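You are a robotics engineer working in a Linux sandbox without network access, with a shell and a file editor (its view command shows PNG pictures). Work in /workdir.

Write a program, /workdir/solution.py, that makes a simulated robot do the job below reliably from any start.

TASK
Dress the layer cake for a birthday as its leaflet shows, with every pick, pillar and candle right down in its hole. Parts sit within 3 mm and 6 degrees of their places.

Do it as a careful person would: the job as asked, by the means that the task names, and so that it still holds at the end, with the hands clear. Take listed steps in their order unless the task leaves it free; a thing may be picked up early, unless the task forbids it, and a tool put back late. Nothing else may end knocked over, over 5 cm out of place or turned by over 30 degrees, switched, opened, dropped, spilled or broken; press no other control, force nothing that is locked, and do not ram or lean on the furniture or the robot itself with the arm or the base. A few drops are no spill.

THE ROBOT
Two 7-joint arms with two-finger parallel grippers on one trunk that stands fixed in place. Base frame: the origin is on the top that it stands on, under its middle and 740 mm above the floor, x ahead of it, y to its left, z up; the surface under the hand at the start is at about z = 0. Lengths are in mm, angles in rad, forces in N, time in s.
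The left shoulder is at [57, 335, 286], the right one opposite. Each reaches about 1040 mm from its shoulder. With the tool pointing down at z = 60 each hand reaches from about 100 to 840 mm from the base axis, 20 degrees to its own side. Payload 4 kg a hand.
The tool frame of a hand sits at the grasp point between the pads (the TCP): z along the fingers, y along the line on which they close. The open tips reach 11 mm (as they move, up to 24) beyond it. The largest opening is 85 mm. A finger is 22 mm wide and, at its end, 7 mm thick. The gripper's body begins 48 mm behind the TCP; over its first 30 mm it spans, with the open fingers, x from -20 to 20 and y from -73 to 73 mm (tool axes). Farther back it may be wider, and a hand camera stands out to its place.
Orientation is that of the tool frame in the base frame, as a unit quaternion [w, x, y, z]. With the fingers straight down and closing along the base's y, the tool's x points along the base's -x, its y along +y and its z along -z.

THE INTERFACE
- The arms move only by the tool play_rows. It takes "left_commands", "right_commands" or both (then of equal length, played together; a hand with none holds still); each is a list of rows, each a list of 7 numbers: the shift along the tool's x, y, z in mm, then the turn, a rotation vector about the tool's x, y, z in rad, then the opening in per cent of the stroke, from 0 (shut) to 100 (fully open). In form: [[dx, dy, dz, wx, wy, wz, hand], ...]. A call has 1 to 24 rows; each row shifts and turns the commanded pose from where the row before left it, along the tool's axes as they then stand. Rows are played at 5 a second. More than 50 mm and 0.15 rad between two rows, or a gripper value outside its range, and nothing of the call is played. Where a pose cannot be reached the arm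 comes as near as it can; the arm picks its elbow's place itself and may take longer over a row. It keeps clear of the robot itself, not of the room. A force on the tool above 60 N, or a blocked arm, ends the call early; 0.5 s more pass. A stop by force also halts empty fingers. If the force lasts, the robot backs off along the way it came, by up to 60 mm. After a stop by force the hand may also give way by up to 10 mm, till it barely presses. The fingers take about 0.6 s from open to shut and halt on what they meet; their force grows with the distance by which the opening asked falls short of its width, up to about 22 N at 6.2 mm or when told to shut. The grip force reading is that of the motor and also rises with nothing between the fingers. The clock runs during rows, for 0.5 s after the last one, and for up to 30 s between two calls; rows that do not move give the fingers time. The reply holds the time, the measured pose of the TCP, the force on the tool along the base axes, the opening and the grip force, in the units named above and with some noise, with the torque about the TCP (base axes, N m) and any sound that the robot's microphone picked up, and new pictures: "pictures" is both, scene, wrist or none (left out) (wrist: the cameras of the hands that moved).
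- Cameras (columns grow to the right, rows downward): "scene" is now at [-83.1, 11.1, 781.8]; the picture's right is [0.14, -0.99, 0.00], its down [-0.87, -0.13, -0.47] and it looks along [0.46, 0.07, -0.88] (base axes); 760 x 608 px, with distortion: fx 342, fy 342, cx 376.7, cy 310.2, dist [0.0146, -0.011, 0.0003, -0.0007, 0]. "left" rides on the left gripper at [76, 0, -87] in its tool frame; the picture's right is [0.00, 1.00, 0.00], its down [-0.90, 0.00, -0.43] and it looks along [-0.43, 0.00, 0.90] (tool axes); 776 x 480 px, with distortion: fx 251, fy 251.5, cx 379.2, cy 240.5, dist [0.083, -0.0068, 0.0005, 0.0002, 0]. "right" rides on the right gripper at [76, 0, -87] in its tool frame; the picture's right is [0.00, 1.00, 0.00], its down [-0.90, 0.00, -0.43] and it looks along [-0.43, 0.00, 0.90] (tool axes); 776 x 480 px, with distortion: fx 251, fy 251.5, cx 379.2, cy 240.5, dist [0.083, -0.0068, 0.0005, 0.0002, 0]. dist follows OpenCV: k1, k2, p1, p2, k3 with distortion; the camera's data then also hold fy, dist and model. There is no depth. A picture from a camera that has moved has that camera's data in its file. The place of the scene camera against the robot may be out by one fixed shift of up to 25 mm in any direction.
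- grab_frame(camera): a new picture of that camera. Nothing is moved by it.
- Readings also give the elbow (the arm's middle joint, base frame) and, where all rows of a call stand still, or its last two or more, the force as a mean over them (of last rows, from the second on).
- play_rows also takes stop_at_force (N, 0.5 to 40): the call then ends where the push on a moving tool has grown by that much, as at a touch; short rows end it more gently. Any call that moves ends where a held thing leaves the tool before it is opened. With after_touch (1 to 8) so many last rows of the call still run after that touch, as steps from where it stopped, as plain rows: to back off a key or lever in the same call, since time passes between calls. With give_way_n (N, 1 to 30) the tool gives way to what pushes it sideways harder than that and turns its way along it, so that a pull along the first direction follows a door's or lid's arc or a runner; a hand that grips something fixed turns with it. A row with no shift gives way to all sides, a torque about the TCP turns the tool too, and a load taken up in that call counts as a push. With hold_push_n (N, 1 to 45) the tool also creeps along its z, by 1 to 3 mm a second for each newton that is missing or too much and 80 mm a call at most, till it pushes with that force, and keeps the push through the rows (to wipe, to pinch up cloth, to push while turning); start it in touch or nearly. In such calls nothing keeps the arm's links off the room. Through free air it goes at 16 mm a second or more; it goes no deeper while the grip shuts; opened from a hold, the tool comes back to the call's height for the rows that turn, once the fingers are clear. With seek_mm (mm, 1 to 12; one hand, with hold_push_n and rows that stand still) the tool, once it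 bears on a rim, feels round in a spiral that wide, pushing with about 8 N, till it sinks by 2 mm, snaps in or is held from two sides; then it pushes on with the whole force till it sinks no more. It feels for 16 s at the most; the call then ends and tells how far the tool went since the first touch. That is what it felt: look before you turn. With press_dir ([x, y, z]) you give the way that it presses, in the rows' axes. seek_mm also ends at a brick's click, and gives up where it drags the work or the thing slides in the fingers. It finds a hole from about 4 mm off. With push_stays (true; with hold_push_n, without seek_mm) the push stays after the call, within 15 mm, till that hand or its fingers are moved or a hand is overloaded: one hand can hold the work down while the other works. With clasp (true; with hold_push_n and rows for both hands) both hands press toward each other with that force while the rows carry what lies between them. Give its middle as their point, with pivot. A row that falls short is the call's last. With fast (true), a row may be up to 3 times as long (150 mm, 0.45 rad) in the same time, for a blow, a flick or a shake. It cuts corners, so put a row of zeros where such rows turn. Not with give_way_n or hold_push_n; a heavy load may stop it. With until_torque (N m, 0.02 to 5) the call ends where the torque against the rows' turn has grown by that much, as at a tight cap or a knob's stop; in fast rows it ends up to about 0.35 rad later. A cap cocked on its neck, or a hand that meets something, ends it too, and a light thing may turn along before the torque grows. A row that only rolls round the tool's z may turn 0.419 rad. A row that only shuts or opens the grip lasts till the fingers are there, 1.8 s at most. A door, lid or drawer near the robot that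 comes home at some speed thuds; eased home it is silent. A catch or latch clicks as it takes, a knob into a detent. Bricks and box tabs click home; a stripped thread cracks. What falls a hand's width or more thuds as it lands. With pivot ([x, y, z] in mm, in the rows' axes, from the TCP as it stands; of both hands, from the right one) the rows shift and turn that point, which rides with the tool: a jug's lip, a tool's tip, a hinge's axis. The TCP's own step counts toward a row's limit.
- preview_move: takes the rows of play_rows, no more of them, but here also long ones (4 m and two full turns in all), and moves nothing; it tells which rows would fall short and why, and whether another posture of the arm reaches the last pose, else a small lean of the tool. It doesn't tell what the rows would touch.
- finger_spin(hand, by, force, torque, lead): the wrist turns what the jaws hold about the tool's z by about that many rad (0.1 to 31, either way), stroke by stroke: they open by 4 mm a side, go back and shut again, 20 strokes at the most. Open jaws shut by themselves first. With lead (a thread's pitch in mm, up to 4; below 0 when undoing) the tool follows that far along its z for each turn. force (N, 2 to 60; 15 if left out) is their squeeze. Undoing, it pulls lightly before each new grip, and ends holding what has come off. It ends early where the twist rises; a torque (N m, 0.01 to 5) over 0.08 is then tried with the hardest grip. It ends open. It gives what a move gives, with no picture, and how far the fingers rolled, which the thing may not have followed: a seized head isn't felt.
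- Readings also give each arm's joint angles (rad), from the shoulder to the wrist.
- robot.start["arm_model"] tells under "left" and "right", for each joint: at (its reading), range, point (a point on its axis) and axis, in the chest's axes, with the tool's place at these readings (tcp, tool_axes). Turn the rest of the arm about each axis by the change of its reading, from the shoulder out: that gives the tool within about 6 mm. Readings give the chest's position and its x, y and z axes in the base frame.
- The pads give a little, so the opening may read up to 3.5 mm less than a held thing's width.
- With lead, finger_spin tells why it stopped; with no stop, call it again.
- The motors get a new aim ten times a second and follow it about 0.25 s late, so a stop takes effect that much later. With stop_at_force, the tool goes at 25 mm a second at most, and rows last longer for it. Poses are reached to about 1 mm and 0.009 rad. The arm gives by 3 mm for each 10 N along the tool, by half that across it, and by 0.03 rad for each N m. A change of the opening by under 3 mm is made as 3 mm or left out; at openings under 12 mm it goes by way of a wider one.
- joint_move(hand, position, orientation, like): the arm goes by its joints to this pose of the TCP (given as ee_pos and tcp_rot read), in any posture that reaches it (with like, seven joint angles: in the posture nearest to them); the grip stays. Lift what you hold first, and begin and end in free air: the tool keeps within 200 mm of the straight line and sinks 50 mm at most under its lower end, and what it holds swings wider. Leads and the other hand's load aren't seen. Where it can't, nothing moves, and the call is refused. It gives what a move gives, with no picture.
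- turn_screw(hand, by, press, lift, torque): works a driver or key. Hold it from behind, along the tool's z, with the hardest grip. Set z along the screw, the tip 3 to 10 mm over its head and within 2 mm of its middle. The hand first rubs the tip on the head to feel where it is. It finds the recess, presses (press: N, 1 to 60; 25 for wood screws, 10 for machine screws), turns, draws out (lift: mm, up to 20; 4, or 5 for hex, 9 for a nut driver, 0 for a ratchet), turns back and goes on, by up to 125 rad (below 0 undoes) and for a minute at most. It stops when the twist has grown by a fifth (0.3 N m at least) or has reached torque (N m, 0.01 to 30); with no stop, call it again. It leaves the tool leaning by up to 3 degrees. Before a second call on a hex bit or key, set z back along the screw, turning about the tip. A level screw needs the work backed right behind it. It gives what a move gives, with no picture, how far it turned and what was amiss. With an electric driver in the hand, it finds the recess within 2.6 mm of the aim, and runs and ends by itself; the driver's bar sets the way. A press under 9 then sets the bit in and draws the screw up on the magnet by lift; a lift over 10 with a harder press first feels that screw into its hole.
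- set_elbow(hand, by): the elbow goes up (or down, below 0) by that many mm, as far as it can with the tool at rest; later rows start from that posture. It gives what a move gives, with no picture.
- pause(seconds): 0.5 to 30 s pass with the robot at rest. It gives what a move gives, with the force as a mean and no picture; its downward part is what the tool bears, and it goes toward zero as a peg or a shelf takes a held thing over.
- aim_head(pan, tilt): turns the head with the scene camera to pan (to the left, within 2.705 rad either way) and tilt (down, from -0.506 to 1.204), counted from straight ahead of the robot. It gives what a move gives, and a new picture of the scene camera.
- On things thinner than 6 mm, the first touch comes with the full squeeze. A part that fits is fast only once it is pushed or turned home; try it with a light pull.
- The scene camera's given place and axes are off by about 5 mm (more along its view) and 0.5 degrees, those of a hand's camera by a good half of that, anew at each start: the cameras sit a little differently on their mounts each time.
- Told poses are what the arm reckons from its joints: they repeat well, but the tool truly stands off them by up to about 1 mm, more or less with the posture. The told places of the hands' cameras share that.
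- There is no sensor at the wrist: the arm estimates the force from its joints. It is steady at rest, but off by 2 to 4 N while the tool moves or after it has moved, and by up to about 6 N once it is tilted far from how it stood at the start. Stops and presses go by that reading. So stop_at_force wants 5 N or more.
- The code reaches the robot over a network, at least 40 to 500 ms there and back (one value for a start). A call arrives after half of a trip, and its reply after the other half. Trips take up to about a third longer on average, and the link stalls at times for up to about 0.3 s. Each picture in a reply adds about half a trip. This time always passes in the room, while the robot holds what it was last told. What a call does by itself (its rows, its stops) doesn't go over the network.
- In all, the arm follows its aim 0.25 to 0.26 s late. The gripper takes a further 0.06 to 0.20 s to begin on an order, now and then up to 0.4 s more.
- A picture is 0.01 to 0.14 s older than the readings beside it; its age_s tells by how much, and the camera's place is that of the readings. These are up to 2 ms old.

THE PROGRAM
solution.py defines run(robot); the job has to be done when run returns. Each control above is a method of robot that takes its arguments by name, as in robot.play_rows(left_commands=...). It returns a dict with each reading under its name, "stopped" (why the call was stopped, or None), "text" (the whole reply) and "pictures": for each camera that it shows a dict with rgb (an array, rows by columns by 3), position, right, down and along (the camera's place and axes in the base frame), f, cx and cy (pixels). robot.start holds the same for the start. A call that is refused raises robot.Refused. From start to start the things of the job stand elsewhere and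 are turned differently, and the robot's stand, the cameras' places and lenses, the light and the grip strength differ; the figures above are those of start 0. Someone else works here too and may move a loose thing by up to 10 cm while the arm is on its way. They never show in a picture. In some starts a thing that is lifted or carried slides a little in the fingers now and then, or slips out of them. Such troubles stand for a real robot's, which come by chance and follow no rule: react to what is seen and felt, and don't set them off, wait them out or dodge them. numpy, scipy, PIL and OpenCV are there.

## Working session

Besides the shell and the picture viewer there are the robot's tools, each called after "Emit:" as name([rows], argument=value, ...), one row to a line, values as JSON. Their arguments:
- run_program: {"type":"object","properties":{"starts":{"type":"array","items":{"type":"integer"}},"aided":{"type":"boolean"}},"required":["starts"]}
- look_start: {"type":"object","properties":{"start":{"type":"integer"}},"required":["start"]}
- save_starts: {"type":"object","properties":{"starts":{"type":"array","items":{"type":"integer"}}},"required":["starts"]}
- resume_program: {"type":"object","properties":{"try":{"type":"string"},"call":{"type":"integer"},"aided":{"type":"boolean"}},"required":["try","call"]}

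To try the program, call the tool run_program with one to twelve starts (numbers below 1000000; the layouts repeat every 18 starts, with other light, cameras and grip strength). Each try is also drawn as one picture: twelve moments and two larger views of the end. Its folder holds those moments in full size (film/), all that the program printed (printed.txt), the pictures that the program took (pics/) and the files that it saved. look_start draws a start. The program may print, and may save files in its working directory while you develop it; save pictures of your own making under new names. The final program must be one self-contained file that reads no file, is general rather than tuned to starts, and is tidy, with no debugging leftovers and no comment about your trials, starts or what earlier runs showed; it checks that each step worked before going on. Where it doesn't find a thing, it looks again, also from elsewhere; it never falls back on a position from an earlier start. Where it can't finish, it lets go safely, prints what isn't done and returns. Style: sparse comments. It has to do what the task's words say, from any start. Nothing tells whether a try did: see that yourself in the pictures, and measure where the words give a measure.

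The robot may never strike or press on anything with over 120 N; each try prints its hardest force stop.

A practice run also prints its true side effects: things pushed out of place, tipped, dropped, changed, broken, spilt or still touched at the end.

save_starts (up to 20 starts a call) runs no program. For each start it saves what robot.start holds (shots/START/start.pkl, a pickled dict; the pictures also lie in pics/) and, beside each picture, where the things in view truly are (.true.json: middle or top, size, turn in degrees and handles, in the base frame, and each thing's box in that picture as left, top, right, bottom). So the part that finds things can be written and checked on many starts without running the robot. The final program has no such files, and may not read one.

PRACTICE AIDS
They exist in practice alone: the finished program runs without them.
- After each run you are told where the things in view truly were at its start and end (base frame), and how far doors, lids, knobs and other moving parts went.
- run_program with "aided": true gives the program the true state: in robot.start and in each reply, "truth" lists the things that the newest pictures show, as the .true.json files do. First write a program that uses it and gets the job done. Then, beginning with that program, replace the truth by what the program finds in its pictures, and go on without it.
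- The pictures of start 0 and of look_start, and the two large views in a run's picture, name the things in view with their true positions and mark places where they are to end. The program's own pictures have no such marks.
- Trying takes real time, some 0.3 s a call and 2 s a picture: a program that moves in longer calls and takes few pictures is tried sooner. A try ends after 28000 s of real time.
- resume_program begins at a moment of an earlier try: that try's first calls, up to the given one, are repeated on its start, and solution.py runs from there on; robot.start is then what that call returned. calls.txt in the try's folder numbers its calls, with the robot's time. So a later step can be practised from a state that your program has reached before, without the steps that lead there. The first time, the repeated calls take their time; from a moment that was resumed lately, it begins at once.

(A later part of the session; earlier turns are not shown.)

```bash
cd /workdir; cat src/d_view.py
```

```text
# ---------------------------------------------------------------- pictures

def ramp(value, low, high):
    return np.clip((value - low) / (high - low), 0, 1)


def chroma(rgb):
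    logs = np.log(rgb + 12)
    return logs[..., 0] - logs[..., 1], logs[..., 1] - logs[..., 2]


def lookup(image, pixels):
    flat = pixels.reshape(-1, 2).astype(np.float32)
    padded = np.resize(flat, (len(flat) // 1000 + 1, 1000, 2))
    values = cv2.remap(image, padded, None, cv2.INTER_LINEAR, borderMode=cv2.BORDER_REPLICATE)
    return values.reshape((-1,) + image.shape[2:])[:len(flat)].reshape(pixels.shape[:-1] + image.shape[2:])


class Camera:
    """What has been learnt about a camera: how it sits on its mount, and its colour cast."""

    def __init__(self, name):
        self.name, self.mount, self.gain = name, np.eye(4), None
        self.doubt = 15.0 if name == "scene" else 3.0


class View:
    def __init__(self, camera, picture, arms):
        self.camera, self.raw = camera, picture["rgb"]
        self.told = frame(np.array(picture["position"], float), picture["along"], np.array(picture["right"], float))
        self.focal = np.array([picture["f"], picture.get("fy", picture["f"])])
        self.middle = np.array([picture["cx"], picture["cy"]])
        self.lens = np.array(picture.get("dist", np.zeros(5)), float)
        self.size = np.array(self.raw.shape[1::-1])
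        self.tools = {arm.name: arm.pose for arm in arms}
        self.robot = np.vstack([np.vstack([place_balls(arm.pose, hand_balls(round(arm.width))),
                                           limb_balls(arm.q, arm.side)]) for arm in arms])
        self.robot = self.robot[norm(self.robot[:, :3] - self.eye) > self.robot[:, 3] + 6]
        if camera.gain is None:
            camera.gain = self.grey_balance()

    @property
    def pose(self):
        return self.told @ self.camera.mount

    @property
    def eye(self):
        return self.pose[:3, 3]

    def local(self, points):
        pose = self.pose
        return (points - pose[:3, 3]) @ pose[:3, :3]

    def project(self, points):
        return self.pixels(self.local(points))

    def pixels(self, local):
        depth = np.maximum(local[..., 2], 1.0)
        x, y = local[..., 0] / depth, local[..., 1] / depth
        k1, k2, p1, p2, k3 = self.lens
        square = np.minimum(x * x + y * y, 6)
        radial = 1 + square * (k1 + square * (k2 + square * k3))
        return stack(x * radial + 2 * p1 * x * y + p2 * (square + 2 * x * x),
                     y * radial + 2 * p2 * x * y + p1 * (square + 2 * y * y)) * self.focal + self.middle

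    def scale(self, points):
        """Pixels to the mm."""
        return self.focal[0] / norm(points - self.eye)

    def frames(self, pixels):
        return (np.abs(pixels - self.size / 2) < self.size / 2 - 5).all(-1)

    def shows(self, points, things):
        """Which points are in the picture with neither the robot nor one of the things in front."""
        ray, far = unit(points - self.eye), norm(points - self.eye)
        centres = self.robot[:, :3] - self.eye
        along = np.clip(ray @ centres.T, 0, far[:, None] - 3)
        miss = (centres ** 2).sum(1) - 2 * along * (ray @ centres.T) + along ** 2
        seen = self.frames(self.project(points)) & (miss > (self.robot[:, 3] + 0.5) ** 2).all(1)
        back = np.minimum(2.5 + np.geomspace(2, 420, 26) - 2, far[seen, None] - 130).clip(2.5)
        probes = points[seen, None] - ray[seen, None] * back[..., None]
        seen[seen] = (distance(probes, things, far=1.0) > 0).all(1)
        return seen

    def grey_balance(self):
        """Gains that make the table's top grey; it is what most of the picture shows around the robot."""
        pixels = self.project(stack(*combos(np.arange(0, 520, 8), np.arange(-500, 500, 8)), 0))
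        colours = lookup(cv2.blur(self.raw, (3, 3)), pixels[self.frames(pixels)]).astype(float)
        colours = colours[colours.max(1) > 60]
        hues = stack(*chroma(colours))
        crowd = (norm(hues[::20, None] - hues) < 0.025).sum(1) * (norm(hues[::20]) < 0.28)
        grey = colours[norm(hues - hues[::20][crowd.argmax()]) < 0.04].mean(0)
        return (grey.mean() / grey).astype(np.float32)

    def rgb(self):
        return cv2.GaussianBlur(self.raw * self.camera.gain, (0, 0), 0.7)

    def colours(self):
        """For each colour, how much each pixel has it, from 0 to 1."""
        red, yellow = chroma(self.rgb)
        green, blue = self.rgb[..., 1], self.rgb[..., 2]
        scale = self.focal[0] / max(self.eye[2], 150)

        def bump(image, operation, size):
            kernel = np.ones((int(size * scale) | 1,) * 2, np.uint8)
            return cv2.morphologyEx(np.log(image + 12), operation, kernel)

        grey = ramp(red + yellow, 0.5, 0.3) * ramp(red, -0.2, -0.1)
        stripes = ramp(bump(green, cv2.MORPH_BLACKHAT, 9), 0.08, 0.3)
        golden = ramp(yellow, 0.3, 0.55) * ramp(red, 0.42, 0.3) * ramp(yellow - 2 * red, -0.05, 0.15)
        level = np.log(cv2.medianBlur(np.where(grey > 0.5, blue, np.median(blue[grey > 0.5])).clip(0, 255).astype(np.uint8),
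                                      min(int(45 * scale), 99) | 1) + 12.0).astype(np.float32)
        return {"tan": ramp(yellow, 0.17, 0.27) * ramp(yellow, 0.9, 0.7) * ramp(red, 0.02, 0.06) * ramp(red, 0.52, 0.44),
                "orange": ramp(yellow, 0.55, 0.8) * ramp(red, 0.16, 0.24),
                "bee": ramp(cv2.GaussianBlur(golden, (0, 0), 1.8 * scale), 0.1, 0.45)
                * ramp(cv2.GaussianBlur(stripes, (0, 0), 2.5 * scale), 0.03, 0.2),
                "white": grey * ramp(np.log(self.rgb[..., 0] + 12) - level, 0.03, 0.16),
                "blue": ramp(red, -0.1, -0.3),
                "line": stripes,
                "paper": ramp(red + yellow, 0.04, 0.09) * ramp(red + yellow, 0.3, 0.2),
                "table": ramp(red + yellow, 0.09, 0.04) * ramp(green, 40, 70)}

    def cover(self, things, margin=2.0):
        """Where the picture shows neither the robot nor one of the things."""
        free = np.zeros(self.raw.shape[:2], np.uint8)
        free[4:-4, 4:-4] = 1
        shapes = [apply(t.pose, s.skin) for t in things for s in t.kind.solids if s.half.max() < 500]
        sphere = np.vstack([ring(np.sin(a), np.cos(a), 8) for a in (-1.1, -0.4, 0.4, 1.1)])
        for points in shapes + [ball[:3] + sphere * (ball[3] + 1) for ball in self.robot]:
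            local = self.local(points)
            local = local[local[:, 2] > 10]
            if len(local) > 3 and (norm(local[:, :2]) < 2.5 * local[:, 2]).any():
                hull = cv2.convexHull(self.pixels(local).clip(-3e4, 3e4).round().astype(np.int32))
                cv2.fillConvexPoly(free, hull, 0)
        size = int(2 * margin * self.focal[0] / max(self.eye[2], 150)) | 1
        return cv2.erode(free, np.ones((size, size), np.uint8)).astype(np.float32)


# ---------------------------------------------------------------- fitting a thing to pictures

# The mix of red, green and blue in which each colour is brighter than what lies around it.
CONTRAST = {"white": (0.1, 0.2, 0.7), "dark": (-0.4, -0.4, -0.2), "tan": (0.5, 0, -0.7), "orange": (0.4, 0, -0.8),
            "bee": (0, -0.1, -0.9), "blue": (-0.9, -0.1, 0.1), "paper": (0.8, 0.2, -0.3), "line": (-0.5, -0.5, 0)}
RIM_COLOURS = list(CONTRAST)


def outline(kind, pose, view, things):
    """The visible points on a thing's outline: own frame, normals in the picture, colours."""
    eye = apply(inv(pose), view.eye[None])[0]
    marks = [(points, colour) for points, colour in kind.marks if unit(eye - points[0])[2] > 0.35]
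    rims = []
    for points, colour in [*kind.hulls, *marks]:
        local = view.local(apply(pose, points))
        if local[:, 2].min() < 15:
            return np.zeros((0, 3)), np.zeros((0, 2)), np.zeros(0, int)
        flat = local[:, :2] / local[:, 2:] * view.focal
        order = cv2.convexHull(flat.astype(np.float32), returnPoints=False)[:, 0]
        order = np.append(order, order[0])
        along = np.diff(flat[order], axis=0)
        rims.append((points[order], flat[order], unit(along[:, ::-1] * [1, -1]), np.cumsum(np.r_[0, norm(along)]), colour))
    found = []
    for index, (points, flat, _, length, colour) in enumerate(rims):
        count = int(np.clip(length[-1] / 2.5, 8, 110))
        at = np.interp((np.arange(count) + 0.5) * length[-1] / count, length, np.arange(len(length)))
        side, part = at.astype(int), (at % 1)[:, None]
        here = flat[side] + part * (flat[side + 1] - flat[side])
        keep = np.full(count, colour is not None)
        for other, (_, rim, normals, _, tint) in enumerate(rims[:len(kind.hulls)]):
            if other != index and (index < len(kind.hulls) or tint is None):
                keep &= (here @ normals.T - (rim[:-1] * normals).sum(1)).max(1) > 0.7
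        step = (points[side + 1] - points[side])[keep]
        found.append((points[side][keep] + part[keep] * step, unit(step),
                      np.full(keep.sum(), RIM_COLOURS.index(colour or "white"))))
    points, steps, colours = map(np.concatenate, zip(*found))
    seen = view.shows(apply(pose, points), things)
    points, steps = points[seen], steps[seen]
    along = view.project(apply(pose, points + 0.2 * steps)) - view.project(apply(pose, points))
    return points, unit(along[:, ::-1] * [1, -1]), colours[seen]


def find_edges(view, pixels, normals, colours, span):
    """How far along its normal each point's edge lies, in pixels, and how clear it is, from 0 to 1."""
    offsets = np.arange(-span - 2, span + 2.1, 0.5)
    profile = lookup(view.rgb, pixels[:, None] + normals[:, None] * offsets[:, None])
    own = (profile * np.array(list(CONTRAST.values()))[colours, None]).sum(-1)
    response = np.maximum(own[:, 2:-4] - own[:, 4:-2], 0.3 * norm(profile[:, 2:-4] - profile[:, 4:-2]))
    lines = colours == RIM_COLOURS.index("line")
    response[lines] = (own[:, 3:-3] - (own[:, :-6] + own[:, 6:]) / 2)[lines].clip(0)
    offsets, rows = offsets[3:-3], np.arange(len(pixels))
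    before, here, after = response[:, :-2], response[:, 1:-1], response[:, 2:]
    peaks = np.where((here >= before) & (here > after), here, 0)
    best = (np.sqrt(peaks) * np.exp(-(offsets[1:-1] / span) ** 2)).argmax(1)
    before, here, after = before[rows, best], here[rows, best], after[rows, best]
    offset = offsets[best + 1] + 0.25 * ((after - before) / np.maximum(2 * here - before - after, 1e-3)).clip(-1, 1)
    strength = (peaks[rows, best] / (0.035 * (profile.mean((1, 2)) + 25))) ** 2
    return offset, strength / (1 + strength)


def fit(kind, pose, views, things, doubt, carrier=None, exact=1, spans=(5, 4, 3, 2, 1.2, 0.8)):
    """Moves a pose till the outline lies on the edges in the views.

    doubt holds how far each of the pose's shifts and turns may be off. With a carrier, the pose is
    that in this hand. The first views, as many as exact says, count as true; the others may slip.
    Returns the pose, the share of the outline that is matched, and how many points that rests on."""
    middle = shift(kind.centre)
    prior = pose @ middle
    carriers = [view.tools[carrier.name] if carrier else np.eye(4) for view in views]
    slips = np.zeros((len(views), 3))
    slip_doubt = np.repeat([0.1 if i < exact else view.camera.doubt for i, view in enumerate(views)], 3)
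    stiffness = np.diag(1 / np.concatenate([doubt, slip_doubt]) ** 2)
    axes = np.kron(np.eye(2), pose[:3, :3])
    stiffness[:6, :6] = axes.T @ stiffness[:6, :6] @ axes
    matched = count = 0
    for span in spans:
        square = stiffness.copy()
        force = -stiffness @ np.concatenate([untwist(inv(prior) @ pose @ middle), slips.ravel()])
        matched = count = 0
        for i, view in enumerate(views):
            world = shift(slips[i]) @ carriers[i] @ pose
            points, normals, colours = outline(kind, world, view, things)
            if len(points) < 6:
                continue
            places = apply(world, points)
            pixels = view.project(places)
            scale = view.scale(places.mean(0))
            reach = max(span * scale, 1.5)
            offset, clear = find_edges(view, pixels, normals, colours, reach)
            slope = np.einsum("knp,np->nk", view.project(places + 0.1 * np.eye(3)[:, None]) - pixels, normals) / 0.1
            own = slope @ world[:3, :3]
            jacobian = np.zeros((len(points), len(square)))
            jacobian[:, :3], jacobian[:, 3:6] = own, np.cross(points - kind.centre, own)
            jacobian[:, 6 + 3 * i:9 + 3 * i] = slope
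            weight = clear / (1 + (offset / (0.4 * reach)) ** 2) / (0.5 + 0.3 * reach) ** 2
            square += jacobian.T @ (jacobian * weight[:, None])
            force += jacobian.T @ (weight * offset)
            matched += (clear * np.exp(-(offset / (0.7 + 0.35 * scale)) ** 2)).sum()
            count += len(points)
        step = np.linalg.solve(square, force)
        pose = pose @ middle @ twist(step[:6]) @ inv(middle)
        slips += step[6:].reshape(-1, 3)
    return pose, matched / max(count, 1), count


def standing(doubt, turning=0.3):
    return np.array([doubt, doubt, 0.3, 0.002, 0.002, turning])


def loose(doubt, turning):
    return np.array([doubt] * 3 + [turning] * 3)


def agreement(kind, pose, view, things):
    """How well the colours in a view speak for a pose, from -1 to 1, and the share that it shows."""
    vote = shown = 0
    for points, colour, weight in kind.dots:
        points = apply(pose, points)
        seen = view.shows(points, things)
        vote += weight * (seen * (2 * lookup(view.colours[colour], view.project(points)) - 1)).mean()
        shown += abs(weight) * seen.mean()
    return vote / (shown + 0.05), shown / sum(abs(weight) for _, _, weight in kind.dots)


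class Evidence:
    """What some views tell about the places that the known things leave free."""

    def __init__(self, views, things):
        self.views, self.free = views, [view.cover(things) for view in views]

    def sharpness(self, points):
        """For each view, the pixels to the mm with which it shows each point."""
        sharp = []
        for view, free in zip(self.views, self.free):
            local = view.local(points)
            steep = ramp(unit(view.eye - points)[..., 2], 0.3, 0.75)
            sharp.append(lookup(free, view.pixels(local)) * view.scale(points) * steep * (local[..., 2] > 20))
        return np.array(sharp)

    def vote(self, dots, poses, most=99):
        """How well the colours speak for each of the poses."""
        middles = poses[:, :3, 3]
        weights = self.sharpness(np.vstack([apply(poses[::len(poses) // 20 + 1], d[0]).reshape(-1, 3) for d in dots])).mean(1)
        total, trust = np.zeros(len(middles)), 1e-6
        for i in np.argsort(-weights)[:most]:
            view = self.views[i]
            for points, colour, weight in dots:
                signed = (2 * view.colours[colour] - 1) * self.free[i]
                total += weights[i] * weight * lookup(signed, view.project(apply(poses, points))).mean(1)
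            trust += weights[i]
        return total / trust / sum(abs(d[2]) for d in dots)

    def share(self, colour, level, floor):
        """A map of how much of a colour shows at some height over a floor."""
        points = floor.points * [1, 1, 0] + level * Z
        weights = self.sharpness(points) ** 2
        total = sum(w * lookup(view.colours[colour], view.project(points)) for w, view in zip(weights, self.views))
        return floor.picture(total / (weights.sum(0) + 0.02))

    def spots(self, colour, radius, level, floor):
        """The middles of the patches of a colour, best first."""
        share = cv2.GaussianBlur(self.share(colour, level, floor), (0, 0), 0.6 * radius / floor.step)
        peaks = (share == ndimage.maximum_filter(share, int(2 * radius / floor.step) + 1))[floor.inside]
        share = share[floor.inside]
        peaks = np.flatnonzero(peaks & (share > 0.13))
        return floor.points[peaks[np.argsort(-share[peaks])]]


class Floor:
    """A grid over a level surface on which things may lie."""
    step = 3.0

    def __init__(self, level, holds):
        cells = stack(*np.meshgrid(np.arange(-260, 760, self.step), np.arange(-720, 720, self.step)), level)
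        self.level, self.inside = level, holds(cells)
        self.points = cells[self.inside]

    def picture(self, values):
        image = np.zeros(self.inside.shape, np.float32)
        image[self.inside] = values
        return image


# For each kind: the colour, radius and own place of the patch by which it is spotted,
# how far off that may be, and the tilts and rolls in which it can rest.
SPOTTING = {
    PLATE: ("orange", 70, PLATE_TOP, 21, [(0, 0)]),
    BIG_RACK: ("tan", 65, 42, 36, [(0, 0)]),
    SMALL_RACK: ("tan", 42, 28, 36, [(0, 0)]),
    HEXAGON: ("tan", 24, HEX_TOP, 12, [(0, 0)]),
    HIVE: ("orange", 14, 18, 6, [(0, 0), (95, 0)]),
    BEE: ("bee", 9, 39, 6, [(90, 90), (79, 90), (100, 90), (70, 0), (90, 0), (90, 45), (90, -45), (135, 90), (135, 0),
                            (155, 90), (180, 0)]),
    PILLAR: ("white", 10, 55, 30, [(90, 0)]),
    HOLDER: ("white", 7, 25, 6, [(90, 0), (76, 0), (105, 0), (180, 0)]),
    CANDLE: ("blue", 6, 25, 18, [(90, 0)]),
}


def resting_poses(kind, level):
    """The ways a thing can rest on a surface, with its spotted patch above the origin."""
    _, _, spot, _, rests = SPOTTING[kind]
    poses = []
    for tilt, roll in rests:
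        period = 360 if tilt % 180 else 360 / (kind.symmetry or 360)
        lying = turn("y", rad(tilt)) @ turn("z", rad(roll)) @ shift(-spot * Z)
        lowest = min(apply(lying, solid.skin)[:, 2].min() for solid in kind.solids)
        poses.append(turn("z", rad(np.arange(0, period, min(15, 350 / kind.radius)))) @ shift((level - lowest) * Z) @ lying)
    return np.concatenate(poses)


def usual_doubt(kind, pose, doubt):
    if kind in (CAKE, BIG_RACK, SMALL_RACK, PLATE, HEXAGON, HIVE) and pose[2, 2] > 0.99:
        return standing(doubt)
    return np.array([doubt, doubt, doubt / 3] + [doubt / 20] * 3)


def identify(kind, place, level, evidence, things):
    """The best pose of a kind of thing at a spotted patch, and its merit."""
    window = SPOTTING[kind][3]
    steps = np.linspace(-window, window, min(2 * window // 3 + 1, 13))
    poses = (shift(grid(steps, steps, 0) + place * [1, 1, 0])[:, None] @ resting_poses(kind, level)).reshape(-1, 4, 4)
    votes = evidence.vote(kind.dots, poses, 3)
    sharp = evidence.sharpness(place + ring(min(SPOTTING[kind][1:3]), SPOTTING[kind][1], 8)).mean(1)
    views = [evidence.views[i] for i in np.argsort(-sharp)[:4] if sharp[i] > 0.1]
    best = (0, None)
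    for _ in range(3):
        pose = poses[votes.argmax()]
        if votes.max() < 0.05 or not views:
            break
        votes[norm(poses[:, :3, 2] - pose[:3, 2]) < 0.5] = -1
        pose, match, count = fit(kind, pose, views, things, usual_doubt(kind, pose, 4))
        merit = (match + evidence.vote(kind.dots, pose[None], 3)[0]) / 2 * count / (count + 15)
        best = max(best, (merit, pose), key=lambda pair: pair[0])
    return best


def find_ring(view, centre, radius):
    """The pixel at the middle of the white ring round a hole near centre, or None."""
    steps = np.arange(-66, 67) / 3
    across = stack(*np.meshgrid(steps, steps), 0)
    patch = lookup(view.rgb, view.project(centre + across)) @ np.float32([-0.3, 0, 1])
    trim = 66 - int(3 * radius + 6)
    far = norm(across[trim:-trim, trim:-trim])
    match = cv2.matchTemplate(patch, ((far < radius) & (far > radius - 3.3)).astype(np.float32), cv2.TM_CCOEFF_NORMED)
    _, quality, _, corner = cv2.minMaxLoc(match)
    centre = centre + np.append(np.subtract(corner, trim) / 3, 0)
    spokes = ring(0, 1, 48)
    for span in (2.5, 1.5):
        radii = radius + np.linspace(-span, span, 31)
        blue = lookup(view.rgb, view.project(centre + spokes[:, None] * radii[:, None]))[..., 2]
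        fall = np.maximum(-np.gradient(blue, axis=1), 0) ** 3 + 1e-9
        edge = fall @ radii / fall.sum(1)
        circle = least_squares(lambda c: spokes[:, :2] @ c[:2] + c[2] - edge, [0, 0, radius], loss="soft_l1", f_scale=0.1)
        centre, radius = centre + np.append(circle.x[:2], 0), circle.x[2]
    return view.project(centre) if quality > 0.5 and np.abs(circle.fun).mean() < 0.25 else None


def rings_in(view, cake, things):
    """Pairs of a hole's place on the cake and the pixel where it shows."""
    pairs = []
    for holes, radius in ((PILLAR_HOLES, 10.4), (BEE_HOLES, 6.4)):
        for hole, centre in zip(holes, apply(cake, holes)):
            if unit(view.eye - centre)[2] > 0.55 and view.shows(centre + ring(0, radius + 3, 8), things).all():
                pixel = find_ring(view, centre, radius)
                if pixel is not None:
                    pairs.append((hole, pixel))
    return pairs


def calibrate(camera, views, cake, things, doubt):
    """Finds how a camera sits, and with it the cake; doubt is that of both. Returns the cake's pose."""
    for _ in range(2):
        sights = [(view, *map(np.array, zip(*pairs))) for view in views if (pairs := rings_in(view, cake, things))]
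        if sum(len(holes) for _, holes, _ in sights) < 3 * len(views):
            raise Trouble(f"the {camera.name} camera does not show the cake's holes")

        def misfit(change):
            camera.mount = twist(change[:6])
            errors = [(view.project(apply(cake @ twist(change[6:]), holes)) - pixels).ravel() / 0.3
                      for view, holes, pixels in sights]
            return np.concatenate(errors + [change / doubt])

        change = least_squares(misfit, np.zeros(12), x_scale=doubt, loss="soft_l1").x
        if np.percentile(np.abs(misfit(change)[:-12]), 85) > 5:
            raise Trouble(f"the pictures of the {camera.name} camera don't agree")
        cake = cake @ twist(change[6:])
    return cake
```

```bash
cd /workdir; cat src/e_arm.py src/f_plan.py
```

```text
# ---------------------------------------------------------------- moving an arm

TRAVEL_HEIGHT = 110.0
TOUCH_FORCE = 3.0


class Arm:
    def __init__(self, robot, name, things):
        self.robot, self.name, self.things = robot, name, things
        self.side = 1 if name == "left" else -1
        self.other = None
        self.opening = 20.0
        self.held = self.grip = None
        self.random = np.random.default_rng(1)
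        self.read(robot.start)
        self.aim = self.pose

    def read(self, reply):
        self.pose = shift(reply[self.name + "_ee_pos"])
        self.pose[:3, :3] = Rotation.from_quat(np.roll(reply[self.name + "_tcp_rot"], -1)).as_matrix()
        self.q = np.array(reply[self.name + "_joint angles"], float)
        self.width = reply[self.name + "_gripper_width"]
        self.force = np.array(reply[self.name + "_ft_force"], float)
        if self.held:
            self.held.pose = self.pose @ self.grip

    def call(self, control, **arguments):
        try:
            reply = getattr(self.robot, control)(**arguments)
        except self.robot.Refused as refusal:
            raise NoWay(f"{control} was refused: {refusal}") from refusal
        self.read(reply)
        self.other.read(reply)
        return reply

    def hold(self, thing):
        self.held, self.grip = thing, inv(self.pose) @ thing.pose
        self.grip[1, 3] -= apply(self.grip, thing.kind.centre[None])[0, 1]

    def rows(self, poses):
        """The rows through the poses. They count from the last aim, unless the arm is far off that."""
        error = untwist(inv(self.aim) @ self.pose)
        if norm(error[:3]) > 3 or norm(error[3:]) > 0.02:
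            self.aim = self.pose
        steps = untwist(inv(np.concatenate([self.aim[None], poses[:-1]])) @ poses)
        self.aim = poses[-1]
        return np.c_[steps, np.full(len(steps), 100 * self.opening / STROKE)].tolist()

    def play(self, poses, **options):
        """Plays a row to each pose; returns why that was stopped, if it was."""
        rows = self.rows(poses)
        for first in range(0, len(rows), 24):
            stopped = self.call("play_rows", **{self.name + "_commands": rows[first:first + 24]}, **options)["stopped"]
            if stopped:
                self.aim = self.pose
                return stopped
        return None

    def follow(self, poses, **options):
        stopped = self.play(poses, **options)
        if stopped or norm(self.pose[:3, 3] - poses[-1, :3, 3]) > 8:
            raise Trouble(f"the {self.name} arm did not get there: {stopped}")

    def move(self, goal, step=40.0, **options):
        self.follow(line(self.pose, goal, step), **options)

    def above(self, pose, least=0):
        """The nearest pose straight above that is in free air."""
        poses = shift(np.arange(least, 260, 10)[:, None] * Z) @ pose
        hand = self.hand(poses)
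        gaps = np.minimum(room(hand, self.obstacles()), height(hand) - TRAVEL_HEIGHT + 20)
        return poses[np.argmax(gaps.clip(max=22) - 0.03 * np.arange(len(poses)))]

    def rise(self):
        goal = self.above(self.pose)
        if goal[2, 3] > self.pose[2, 3] + 1:
            self.move(goal, 20)

    def feel(self, goal, heights):
        """Steps down through some heights over the goal; returns that at which the hand is borne."""
        unloaded = []
        for level in heights:
            stopped = self.play((shift(level * Z) @ goal)[None])
            if stopped or len(unloaded) > 1 and self.force[2] > np.median(unloaded) + TOUCH_FORCE:
                note("   felt", level, np.round(unloaded, 1), self.force, untwist(inv(self.aim) @ self.pose)[:3], stopped)  #dev
                return level
            unloaded.append(self.force[2])
        note("   free", np.round(unloaded, 1), self.force, untwist(inv(self.aim) @ self.pose)[:3])  #dev
        return None

    def stay(self):
        return [0.0] * 6 + [100 * self.opening / STROKE]

    def set_opening(self, width):
        self.opening = float(np.clip(width, 0, STROKE))
        self.call("play_rows", **{self.name + "_commands": [self.stay()] * 2})

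    def hand(self, poses):
        """Balls for the hand and for what it holds."""
        balls = hand_balls(round(self.width if self.held else self.opening))
        if self.held:
            balls = np.vstack([balls, place_balls(self.grip, self.held.kind.balls)])
        return place_balls(poses, balls)

    def bulk(self, q):
        return np.concatenate([self.hand(links(q, self.side)[-1]), limb_balls(q, self.side)], -2)

    def obstacles(self, *but):
        return [t for t in self.things if t not in (self.held, self.other.held) + but]

    def limb_room(self, q):
        """The clearance of the links, also that of the hand from its own upper arm."""
        limbs, hand = limb_balls(q, self.side), self.hand(links(q, self.side)[-1])[..., PAD_BALLS::3, None, :]
        own = norm(hand[..., :3] - limbs[..., None, 8:, :3]) - hand[..., 3] - limbs[..., None, 8:, 3]
        return np.minimum.reduce([room(limbs[..., :11, :], self.obstacles()), height(limbs) - 100, own.min((-1, -2))])

    def free_room(self, q, shared=True):
        """The clearance of the whole arm on its travels; shared counts the other arm in."""
        hand = self.hand(links(q, self.side)[-1])
        gap = np.minimum.reduce([self.limb_room(q), room(hand, self.obstacles()), height(hand) - TRAVEL_HEIGHT + 20])
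        return np.minimum(gap, ball_gap(self.bulk(q), self.other.bulk(self.other.q)) - 10) if shared else gap

    def can_follow(self, q, poses, shared=False):
        """Whether the joints and links allow the straight ways through the poses."""
        if len(poses) < 2:
            return np.ones(q.shape[:-1], bool)
        path = track(q, self.side, polyline(poses))
        gap = self.limb_room(path)
        if shared:
            gap = np.minimum(gap, ball_gap(self.bulk(path)[..., ::2, :], limb_balls(self.other.q, -self.side)) - 10)
        return (slack(path).min(0) > 0.17) & (gap.min(0) > 5)

    def awkwardness(self, poses):
        q = postures(poses, self.side)
        return (strain(q, self.side) + 0.35 * np.abs(q - self.q).max(-1)).min(-1)

    def posture_for(self, poses, shared=False):
        """The best posture at the first of the poses from which the others can be followed."""
        q = postures(poses[0], self.side)
        q = pull(q[slack(q) > 0.17], self.side, poses[0])
        if len(q):
            q = q[self.free_room(q, shared) > 8]
        if len(q):
            q = q[self.can_follow(q, poses, shared)]
        return q[np.argmin(strain(q, self.side) + 0.3 * norm(q - self.q))] if len(q) else None

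    def fill(self, way):
        """For each leg of a route, the postures along it, a row apart."""
        legs = []
        for start, end in zip(way, way[1:]):
            tools = links(np.linspace(start, end, 30), self.side)[-1]
            steps = untwist(inv(tools[:-1]) @ tools[1:])
            length = np.cumsum(np.r_[0, np.maximum(norm(steps[:, :3]) / 44, norm(steps[:, 3:]) / 0.13) + 1e-6])
            marks = np.linspace(0, length[-1], int(length[-1]) + 2)[1:]
            legs.append(start + np.interp(marks, length, np.linspace(0, 1, 30))[:, None] * (end - start))
        return legs

    def route(self, poses, shared):
        """The legs of a way through free air along which the joints can run evenly."""
        goal = self.posture_for(poses, shared)
        if goal is not None:
            ends = np.array([self.q, goal])
            margin = min(20, self.free_room(ends, shared).min() - 3)
            tools = links(ends, self.side)[-1]
            vias = [ends[:0]]
            for away in (70 * Z, 150 * Z, 230 * Z, -100 * tools[:, :3, 2], 70 * Z - 100 * tools[:, :3, 2]):
                clear = track(ends, self.side, shift(np.linspace(0, 1, 4)[1:, None, None] * away) @ tools)[-1]
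                vias += [clear[:1], clear[1:], clear]
            random = ends.mean(0) + self.random.normal(size=(300, 7)) * np.linspace(0.15, 0.8, 300)[:, None]
            for via in itertools.chain(vias, random[slack(random) > 0.17, None][:150]):
                if not len(via) or slack(via).min() > 0.17 and self.free_room(via, shared).min() > margin:
                    legs = self.fill([self.q, *via, goal])
                    path = np.vstack(legs)
                    if all(self.free_room(part, shared).min() > margin for part in (path[::-5], path)):
                        return legs
        raise NoWay(f"the {self.name} arm finds no way")

    def rows_serve(self, start, path, poses):
        """Whether rows, in which the elbow goes its own way, do as well as the postures of a path."""
        if not len(path):
            return True
        real = track(start, self.side, links(path, self.side)[-1])
        return (slack(real).min() > min(0.17, slack(start) - 0.02)
                and self.free_room(real).min() > min(12, self.free_room(np.array([start, path[-1]])).min() - 6)
                and strain(real[-1], self.side) < strain(path[-1], self.side) + 0.6
                and self.can_follow(real[-1], poses, True))

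    def travel(self, poses, shared=False):
        """Goes through free air to the first of the poses, ready to follow the others.

        The other arm makes way, unless shared says that it has to stay."""
        if not shared:
            path = np.vstack([self.q, *self.route(poses, False)])
            ahead = track(path[-1], self.side, polyline(poses)) if len(poses) > 1 else path[:0]
            self.other.make_way(self.bulk(np.vstack([path, ahead])))
        legs = self.route(poses, True)
        path = np.vstack(legs)
        tools = np.concatenate([links(path[:-1], self.side)[-1], poses[:1]])
        if not self.rows_serve(self.q, path, poses):
            apart = np.flatnonzero(ball_gap(self.hand(tools), self.other.hand(self.other.pose)) > 55)
            if not len(apart) or not self.rows_serve(path[apart[-1]], path[apart[-1] + 1:], poses):
                raise NoWay(f"the {self.name} arm has no room to swing")
            if apart[0]:
                self.follow(tools[:apart[0] + 1])
            for i in np.cumsum([len(leg) for leg in legs]) - 1:
                if apart[0] < i < apart[-1]:
                    self.swing(path[i])
            self.swing(path[apart[-1]])
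            tools = tools[min(apart[-1] + 1, len(tools) - 1):]
        self.follow(tools)

    def try_travel(self, poses, shared=False):
        try:
            self.travel(poses, shared)
        except NoWay:
            return False
        return True

    def swing(self, q):
        tool = links(q, self.side)[-1]
        quaternion = np.roll(Rotation.from_matrix(tool[:3, :3]).as_quat(), 1)
        stopped = self.call("joint_move", hand=self.name, position=tool[:3, 3].tolist(),
                            orientation=quaternion.tolist(), like=q.tolist())["stopped"]
        self.aim = tool
        if stopped:
            raise Trouble(f"the {self.name} arm was stopped: {stopped}")

    def make_way(self, swept):
        """Gets as far out of some balls as it can."""
        swept = swept[:, PAD_BALLS:].reshape(-1, 4)
        swept = swept[np.unique(np.round(swept / 25), axis=0, return_index=True)[1]]
        now = ball_gap(self.bulk(self.q), swept)
        if now > 45:
            return
        bearing, far, z, roll = combos(rad(np.arange(-20, 150, 20)) * self.side, (340, 440), (230, 340, 450), rad([0, 90, -90]))
        places = (shoulder(self.side) + heading(bearing) * far[:, None]) * [1, 1, 0] + Z * z[:, None]
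        poses = frame(places, -Z, self.pose[:3, 0] + 1e-3 * X) @ turn("z", roll)
        q = postures(poses, self.side)
        cost = strain(q, self.side) + np.abs(q - self.q).max(-1)
        gaps = ball_gap(self.bulk(q[np.arange(len(q)), cost.argmin(1)])[:, ::2], swept)
        cost = cost.min(1) + np.maximum(90 - gaps, 0) / 15 + 50 * (gaps < now + 10)
        any(self.try_travel(poses[i:i + 1], True) for i in np.argsort(cost)[:40] if cost[i] < 50)


# ---------------------------------------------------------------- choosing grips

# How far above its lower end the finger tips hold a part from the top, and its width there.
TOP_GRIP = {BEE: (33, 16), HOLDER: (21.5, 15), PILLAR: (70, 22), CANDLE: (31, 8),
            HIVE: (5, 32), HEXAGON: (14, 50), PLATE: (40, 12)}
# The stretches of the axis by which a lying part can be taken, and its width there.
STEMS = {BEE: [(4, 26, 4)], HOLDER: [(4, 18, 4), (21, 30, 15)], PILLAR: [(7, 35, 12), (42, 79, 16)],
         CANDLE: [(1, 48, 8)], HIVE: [(2, 22, 32)]}
# How far each part goes into what bears it.
DEPTH = {BEE: 26, PILLAR: 35, PLATE: 9.5, HEXAGON: 4.5, HIVE: 25, HOLDER: 18, CANDLE: 12}
# How much wider than a part the fingers open.
PLAY = 9
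CAMERA_IN_HAND = frame(np.array([76.4, 0, -86.7]), (-0.4305, 0, 0.9025), Y)


def top_grips(kind, tilts=(0,)):
    """Poses of the tool in the part's frame, and how poor each hold is."""
    level, width = TOP_GRIP[kind]
    count = kind.symmetry if kind in (BEE, HEXAGON) else 24
    roll, tilt = combos(np.arange(count) * 2 * np.pi / count, rad(tilts))
    inset = 4 + 8 * np.abs(np.sin(tilt))
    return (turn("z", roll) @ shift(Z * (level + inset + 3 * np.abs(tilt))[:, None]) @ turn("y", np.pi + tilt)
            @ shift(Z * (inset - finger_reach(width))[:, None])), 5 * np.abs(tilt)


def side_grips(thing, low, high, width):
    """Poses of the tool across a stretch of a part's stem, and how poor each hold is."""
    roll, pitch, level, depth = combos(rad(np.arange(-180, 180, 7.5)), rad(np.arange(-60, 91, 15)),
                                       np.linspace(low - 6, high, 15), [2.5, 3.5, 4.5, 5.5, 6.5, 8, 10, 13])
    poses = (frame(thing.pose[:3, 3], thing.pose[:3, 2], Z + 1e-3 * X) @ turn("z", roll) @ shift(level[:, None] * Z)
             @ turn("y", pitch - np.pi / 2) @ shift((depth - finger_reach(width))[:, None] * Z))
    along = np.arange(low + 0.5, high) - level[:, None]
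    across, behind = along * np.cos(pitch)[:, None], depth[:, None] - along * np.sin(pitch)[:, None]
    contact = ((np.abs(across) < 10) & (behind > 2) & (behind < 35)).sum(1)
    keep = (contact >= 6) & (poses[:, 2, 2] < -0.45)
    poses, contact, depth = poses[keep], contact[keep], depth[keep]
    lowest = height(place_balls(poses, hand_balls(width + PLAY)[:PAD_BALLS]))
    cost = 8 / contact + 2 / depth + 2 * (1 + poses[:, 2, 2]) + np.abs(poses[:, 2, 1]) + np.maximum(2 - lowest, 0) / 2
    keep = np.flatnonzero(lowest > 0.6)
    keep = keep[::len(keep) // 2500 + 1]
    poses, cost = poses[keep], cost[keep]
    wider = [Thing(Kind("", [solid]), thing.pose) for solid in thing.kind.solids if solid.half[0] > width / 2 + 1]
    free = np.minimum(*(room(place_balls(poses, hand_balls(width + extra)), wider, 5.0) for extra in (0, PLAY)))
    poses, cost = poses[free > 1.2], (cost + 1.5 / free.clip(1))[free > 1.2]
    return np.concatenate([poses, poses @ turn("z", np.pi)]), np.tile(cost, 2)


def receiving_grips(kind, grip, width):
    """The top grips that one hand can take while the other holds the part with a grip of some width."""
    grips, giver = top_grips(kind)[0], place_balls(inv(grip), hand_balls(round(width)))
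    for back, extra in ((0, 0), (0, 2 * PLAY), (15, 2 * PLAY)):
        grips = grips[ball_gap(place_balls(grips @ shift(-back * Z), hand_balls(TOP_GRIP[kind][1] + extra)), giver) > 1.5]
    return grips


def lane(poses, width, things):
    """The clearance of the hand on its way down to each of the poses, and in closing there."""
    opened = place_balls(poses, hand_balls(width + PLAY))
    gaps = [room(place_balls(poses, hand_balls(width)[:PAD_BALLS]), things, 15.0), height(opened) + 1]
    return np.min(gaps + [room(opened + [0, 0, up, 0], things, 15.0) for up in (0, 25, 70)], 0)


def rank(arms, thing, poses, costs, width):
    """The arms and grips that have room at a part, about the best first."""
    down = poses[:, 2, 2] < -0.45
    poses, costs = poses[down], costs[down]
    unseen = ramp(apply(inv(poses), thing.centre[None])[:, 0, 0], 0, -10)
    costs = costs + 0.6 * unseen + 0.3 * arms[0].random.random(len(poses))
    costs = costs + 0.5 * np.array([arm.awkwardness(poses) for arm in arms])
    order = np.argsort(costs.min(0))[:(costs.min(0) < 25).sum()]
    waiting = []
    for first in range(0, len(order), 150):
        batch = order[first:first + 150]
        for i, gap in zip(batch, lane(poses[batch], width, arms[0].obstacles(thing))):
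            waiting += [(cost + 6 / gap, i, arm.name) for cost, arm in zip(costs[:, i], arms) if gap > 1 and cost < 25]
        waiting.sort()
        bound = costs[:, batch[-1]].min() + 0.8 if first + 150 < len(order) else np.inf
        while waiting and waiting[0][0] < bound:
            _, i, name = waiting.pop(0)
            yield next(arm for arm in arms if arm.name == name), poses[i]


def pick_plans(arms, thing, seat):
    """Arms, grips and widths for a part, and whether it can then be placed, handed over or only moved."""
    def from_top(tilts):
        poses, costs = top_grips(kind, tilts)
        for arm, pose in rank(arms, thing, thing.pose @ poses, costs, TOP_GRIP[kind][1]):
            fits = len(placings(arm, inv(pose) @ thing.pose, thing, seat))
            yield arm, pose, TOP_GRIP[kind][1], "place" if fits else "move"

    def from_side(low, high, width):
        for arm, pose in itertools.islice(rank(arms, thing, *side_grips(thing, low, high, width), width), 200):
            fits = len(receiving_grips(kind, inv(pose) @ thing.pose, width))
            yield arm, pose, width, "hand over" if fits else "move"

    kind, makeshifts = thing.kind, []
    for plan in itertools.chain(from_top([0, -15, 15, -30, 30]), *[from_side(*stem) for stem in STEMS.get(kind, ())],
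                                from_top([-45, 45, -60, 60])):
        if plan[-1] == "move":
            makeshifts.append(plan)
        else:
            yield plan
    yield from makeshifts


def placings(arm, grip, thing, seat):
    """The poses, best first, in which an arm that has this grip can hold a part on its seat."""
    count = thing.kind.symmetry or 24
    poses = seat @ turn("z", np.arange(count) * 2 * np.pi / count) @ inv(grip)
    things = arm.obstacles(thing)
    gaps = lane(poses, TOP_GRIP[thing.kind][1], things)
    mouth = seat[:3, 3] + DEPTH[thing.kind] * Z
    eyes = (poses @ CAMERA_IN_HAND)[:, None, :3, 3]
    hidden = distance(mouth + unit(eyes - mouth) * np.arange(15, 100, 8.0)[:, None], things).min(1) < 6
    costs = arm.awkwardness(poses) + 8 / gaps.clip(0.1) + 2 * hidden
    return poses[np.argsort(costs)[:(costs < 30).sum()]]


def meetings(giver, taker, grips, cake):
    """Poses of both hands at which the taker can get the part from the giver, best first."""
    count = 8000
    parts = twist(np.c_[giver.random.uniform((200, -220, 170), (480, 220, 330), (count, 3)),
                        Rotation.random(count, giver.random).as_rotvec()])
    gives, takes = parts @ inv(giver.grip), parts @ grips[giver.random.integers(len(grips), size=count)]
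    keep = ((gives[:, 2, 2] < 0.1) & (takes[:, 2, 2] < 0.1) & ((takes[:, 1, 2] - gives[:, 1, 2]) * giver.side > 0.8)
            & (distance(parts[:, :3, 3], giver.obstacles(), far=80.0) > 70))
    parts, gives, takes = parts[keep], gives[keep], takes[keep]
    cost = (giver.awkwardness(gives) + taker.awkwardness(takes) + parts[:, 2, 3] / 200
            + ramp(norm(parts[:, :2, 3] - cake.pose[:2, 3]), 160, 110))
    return [(gives[i], takes[i]) for i in np.argsort(cost)[:60]]
```

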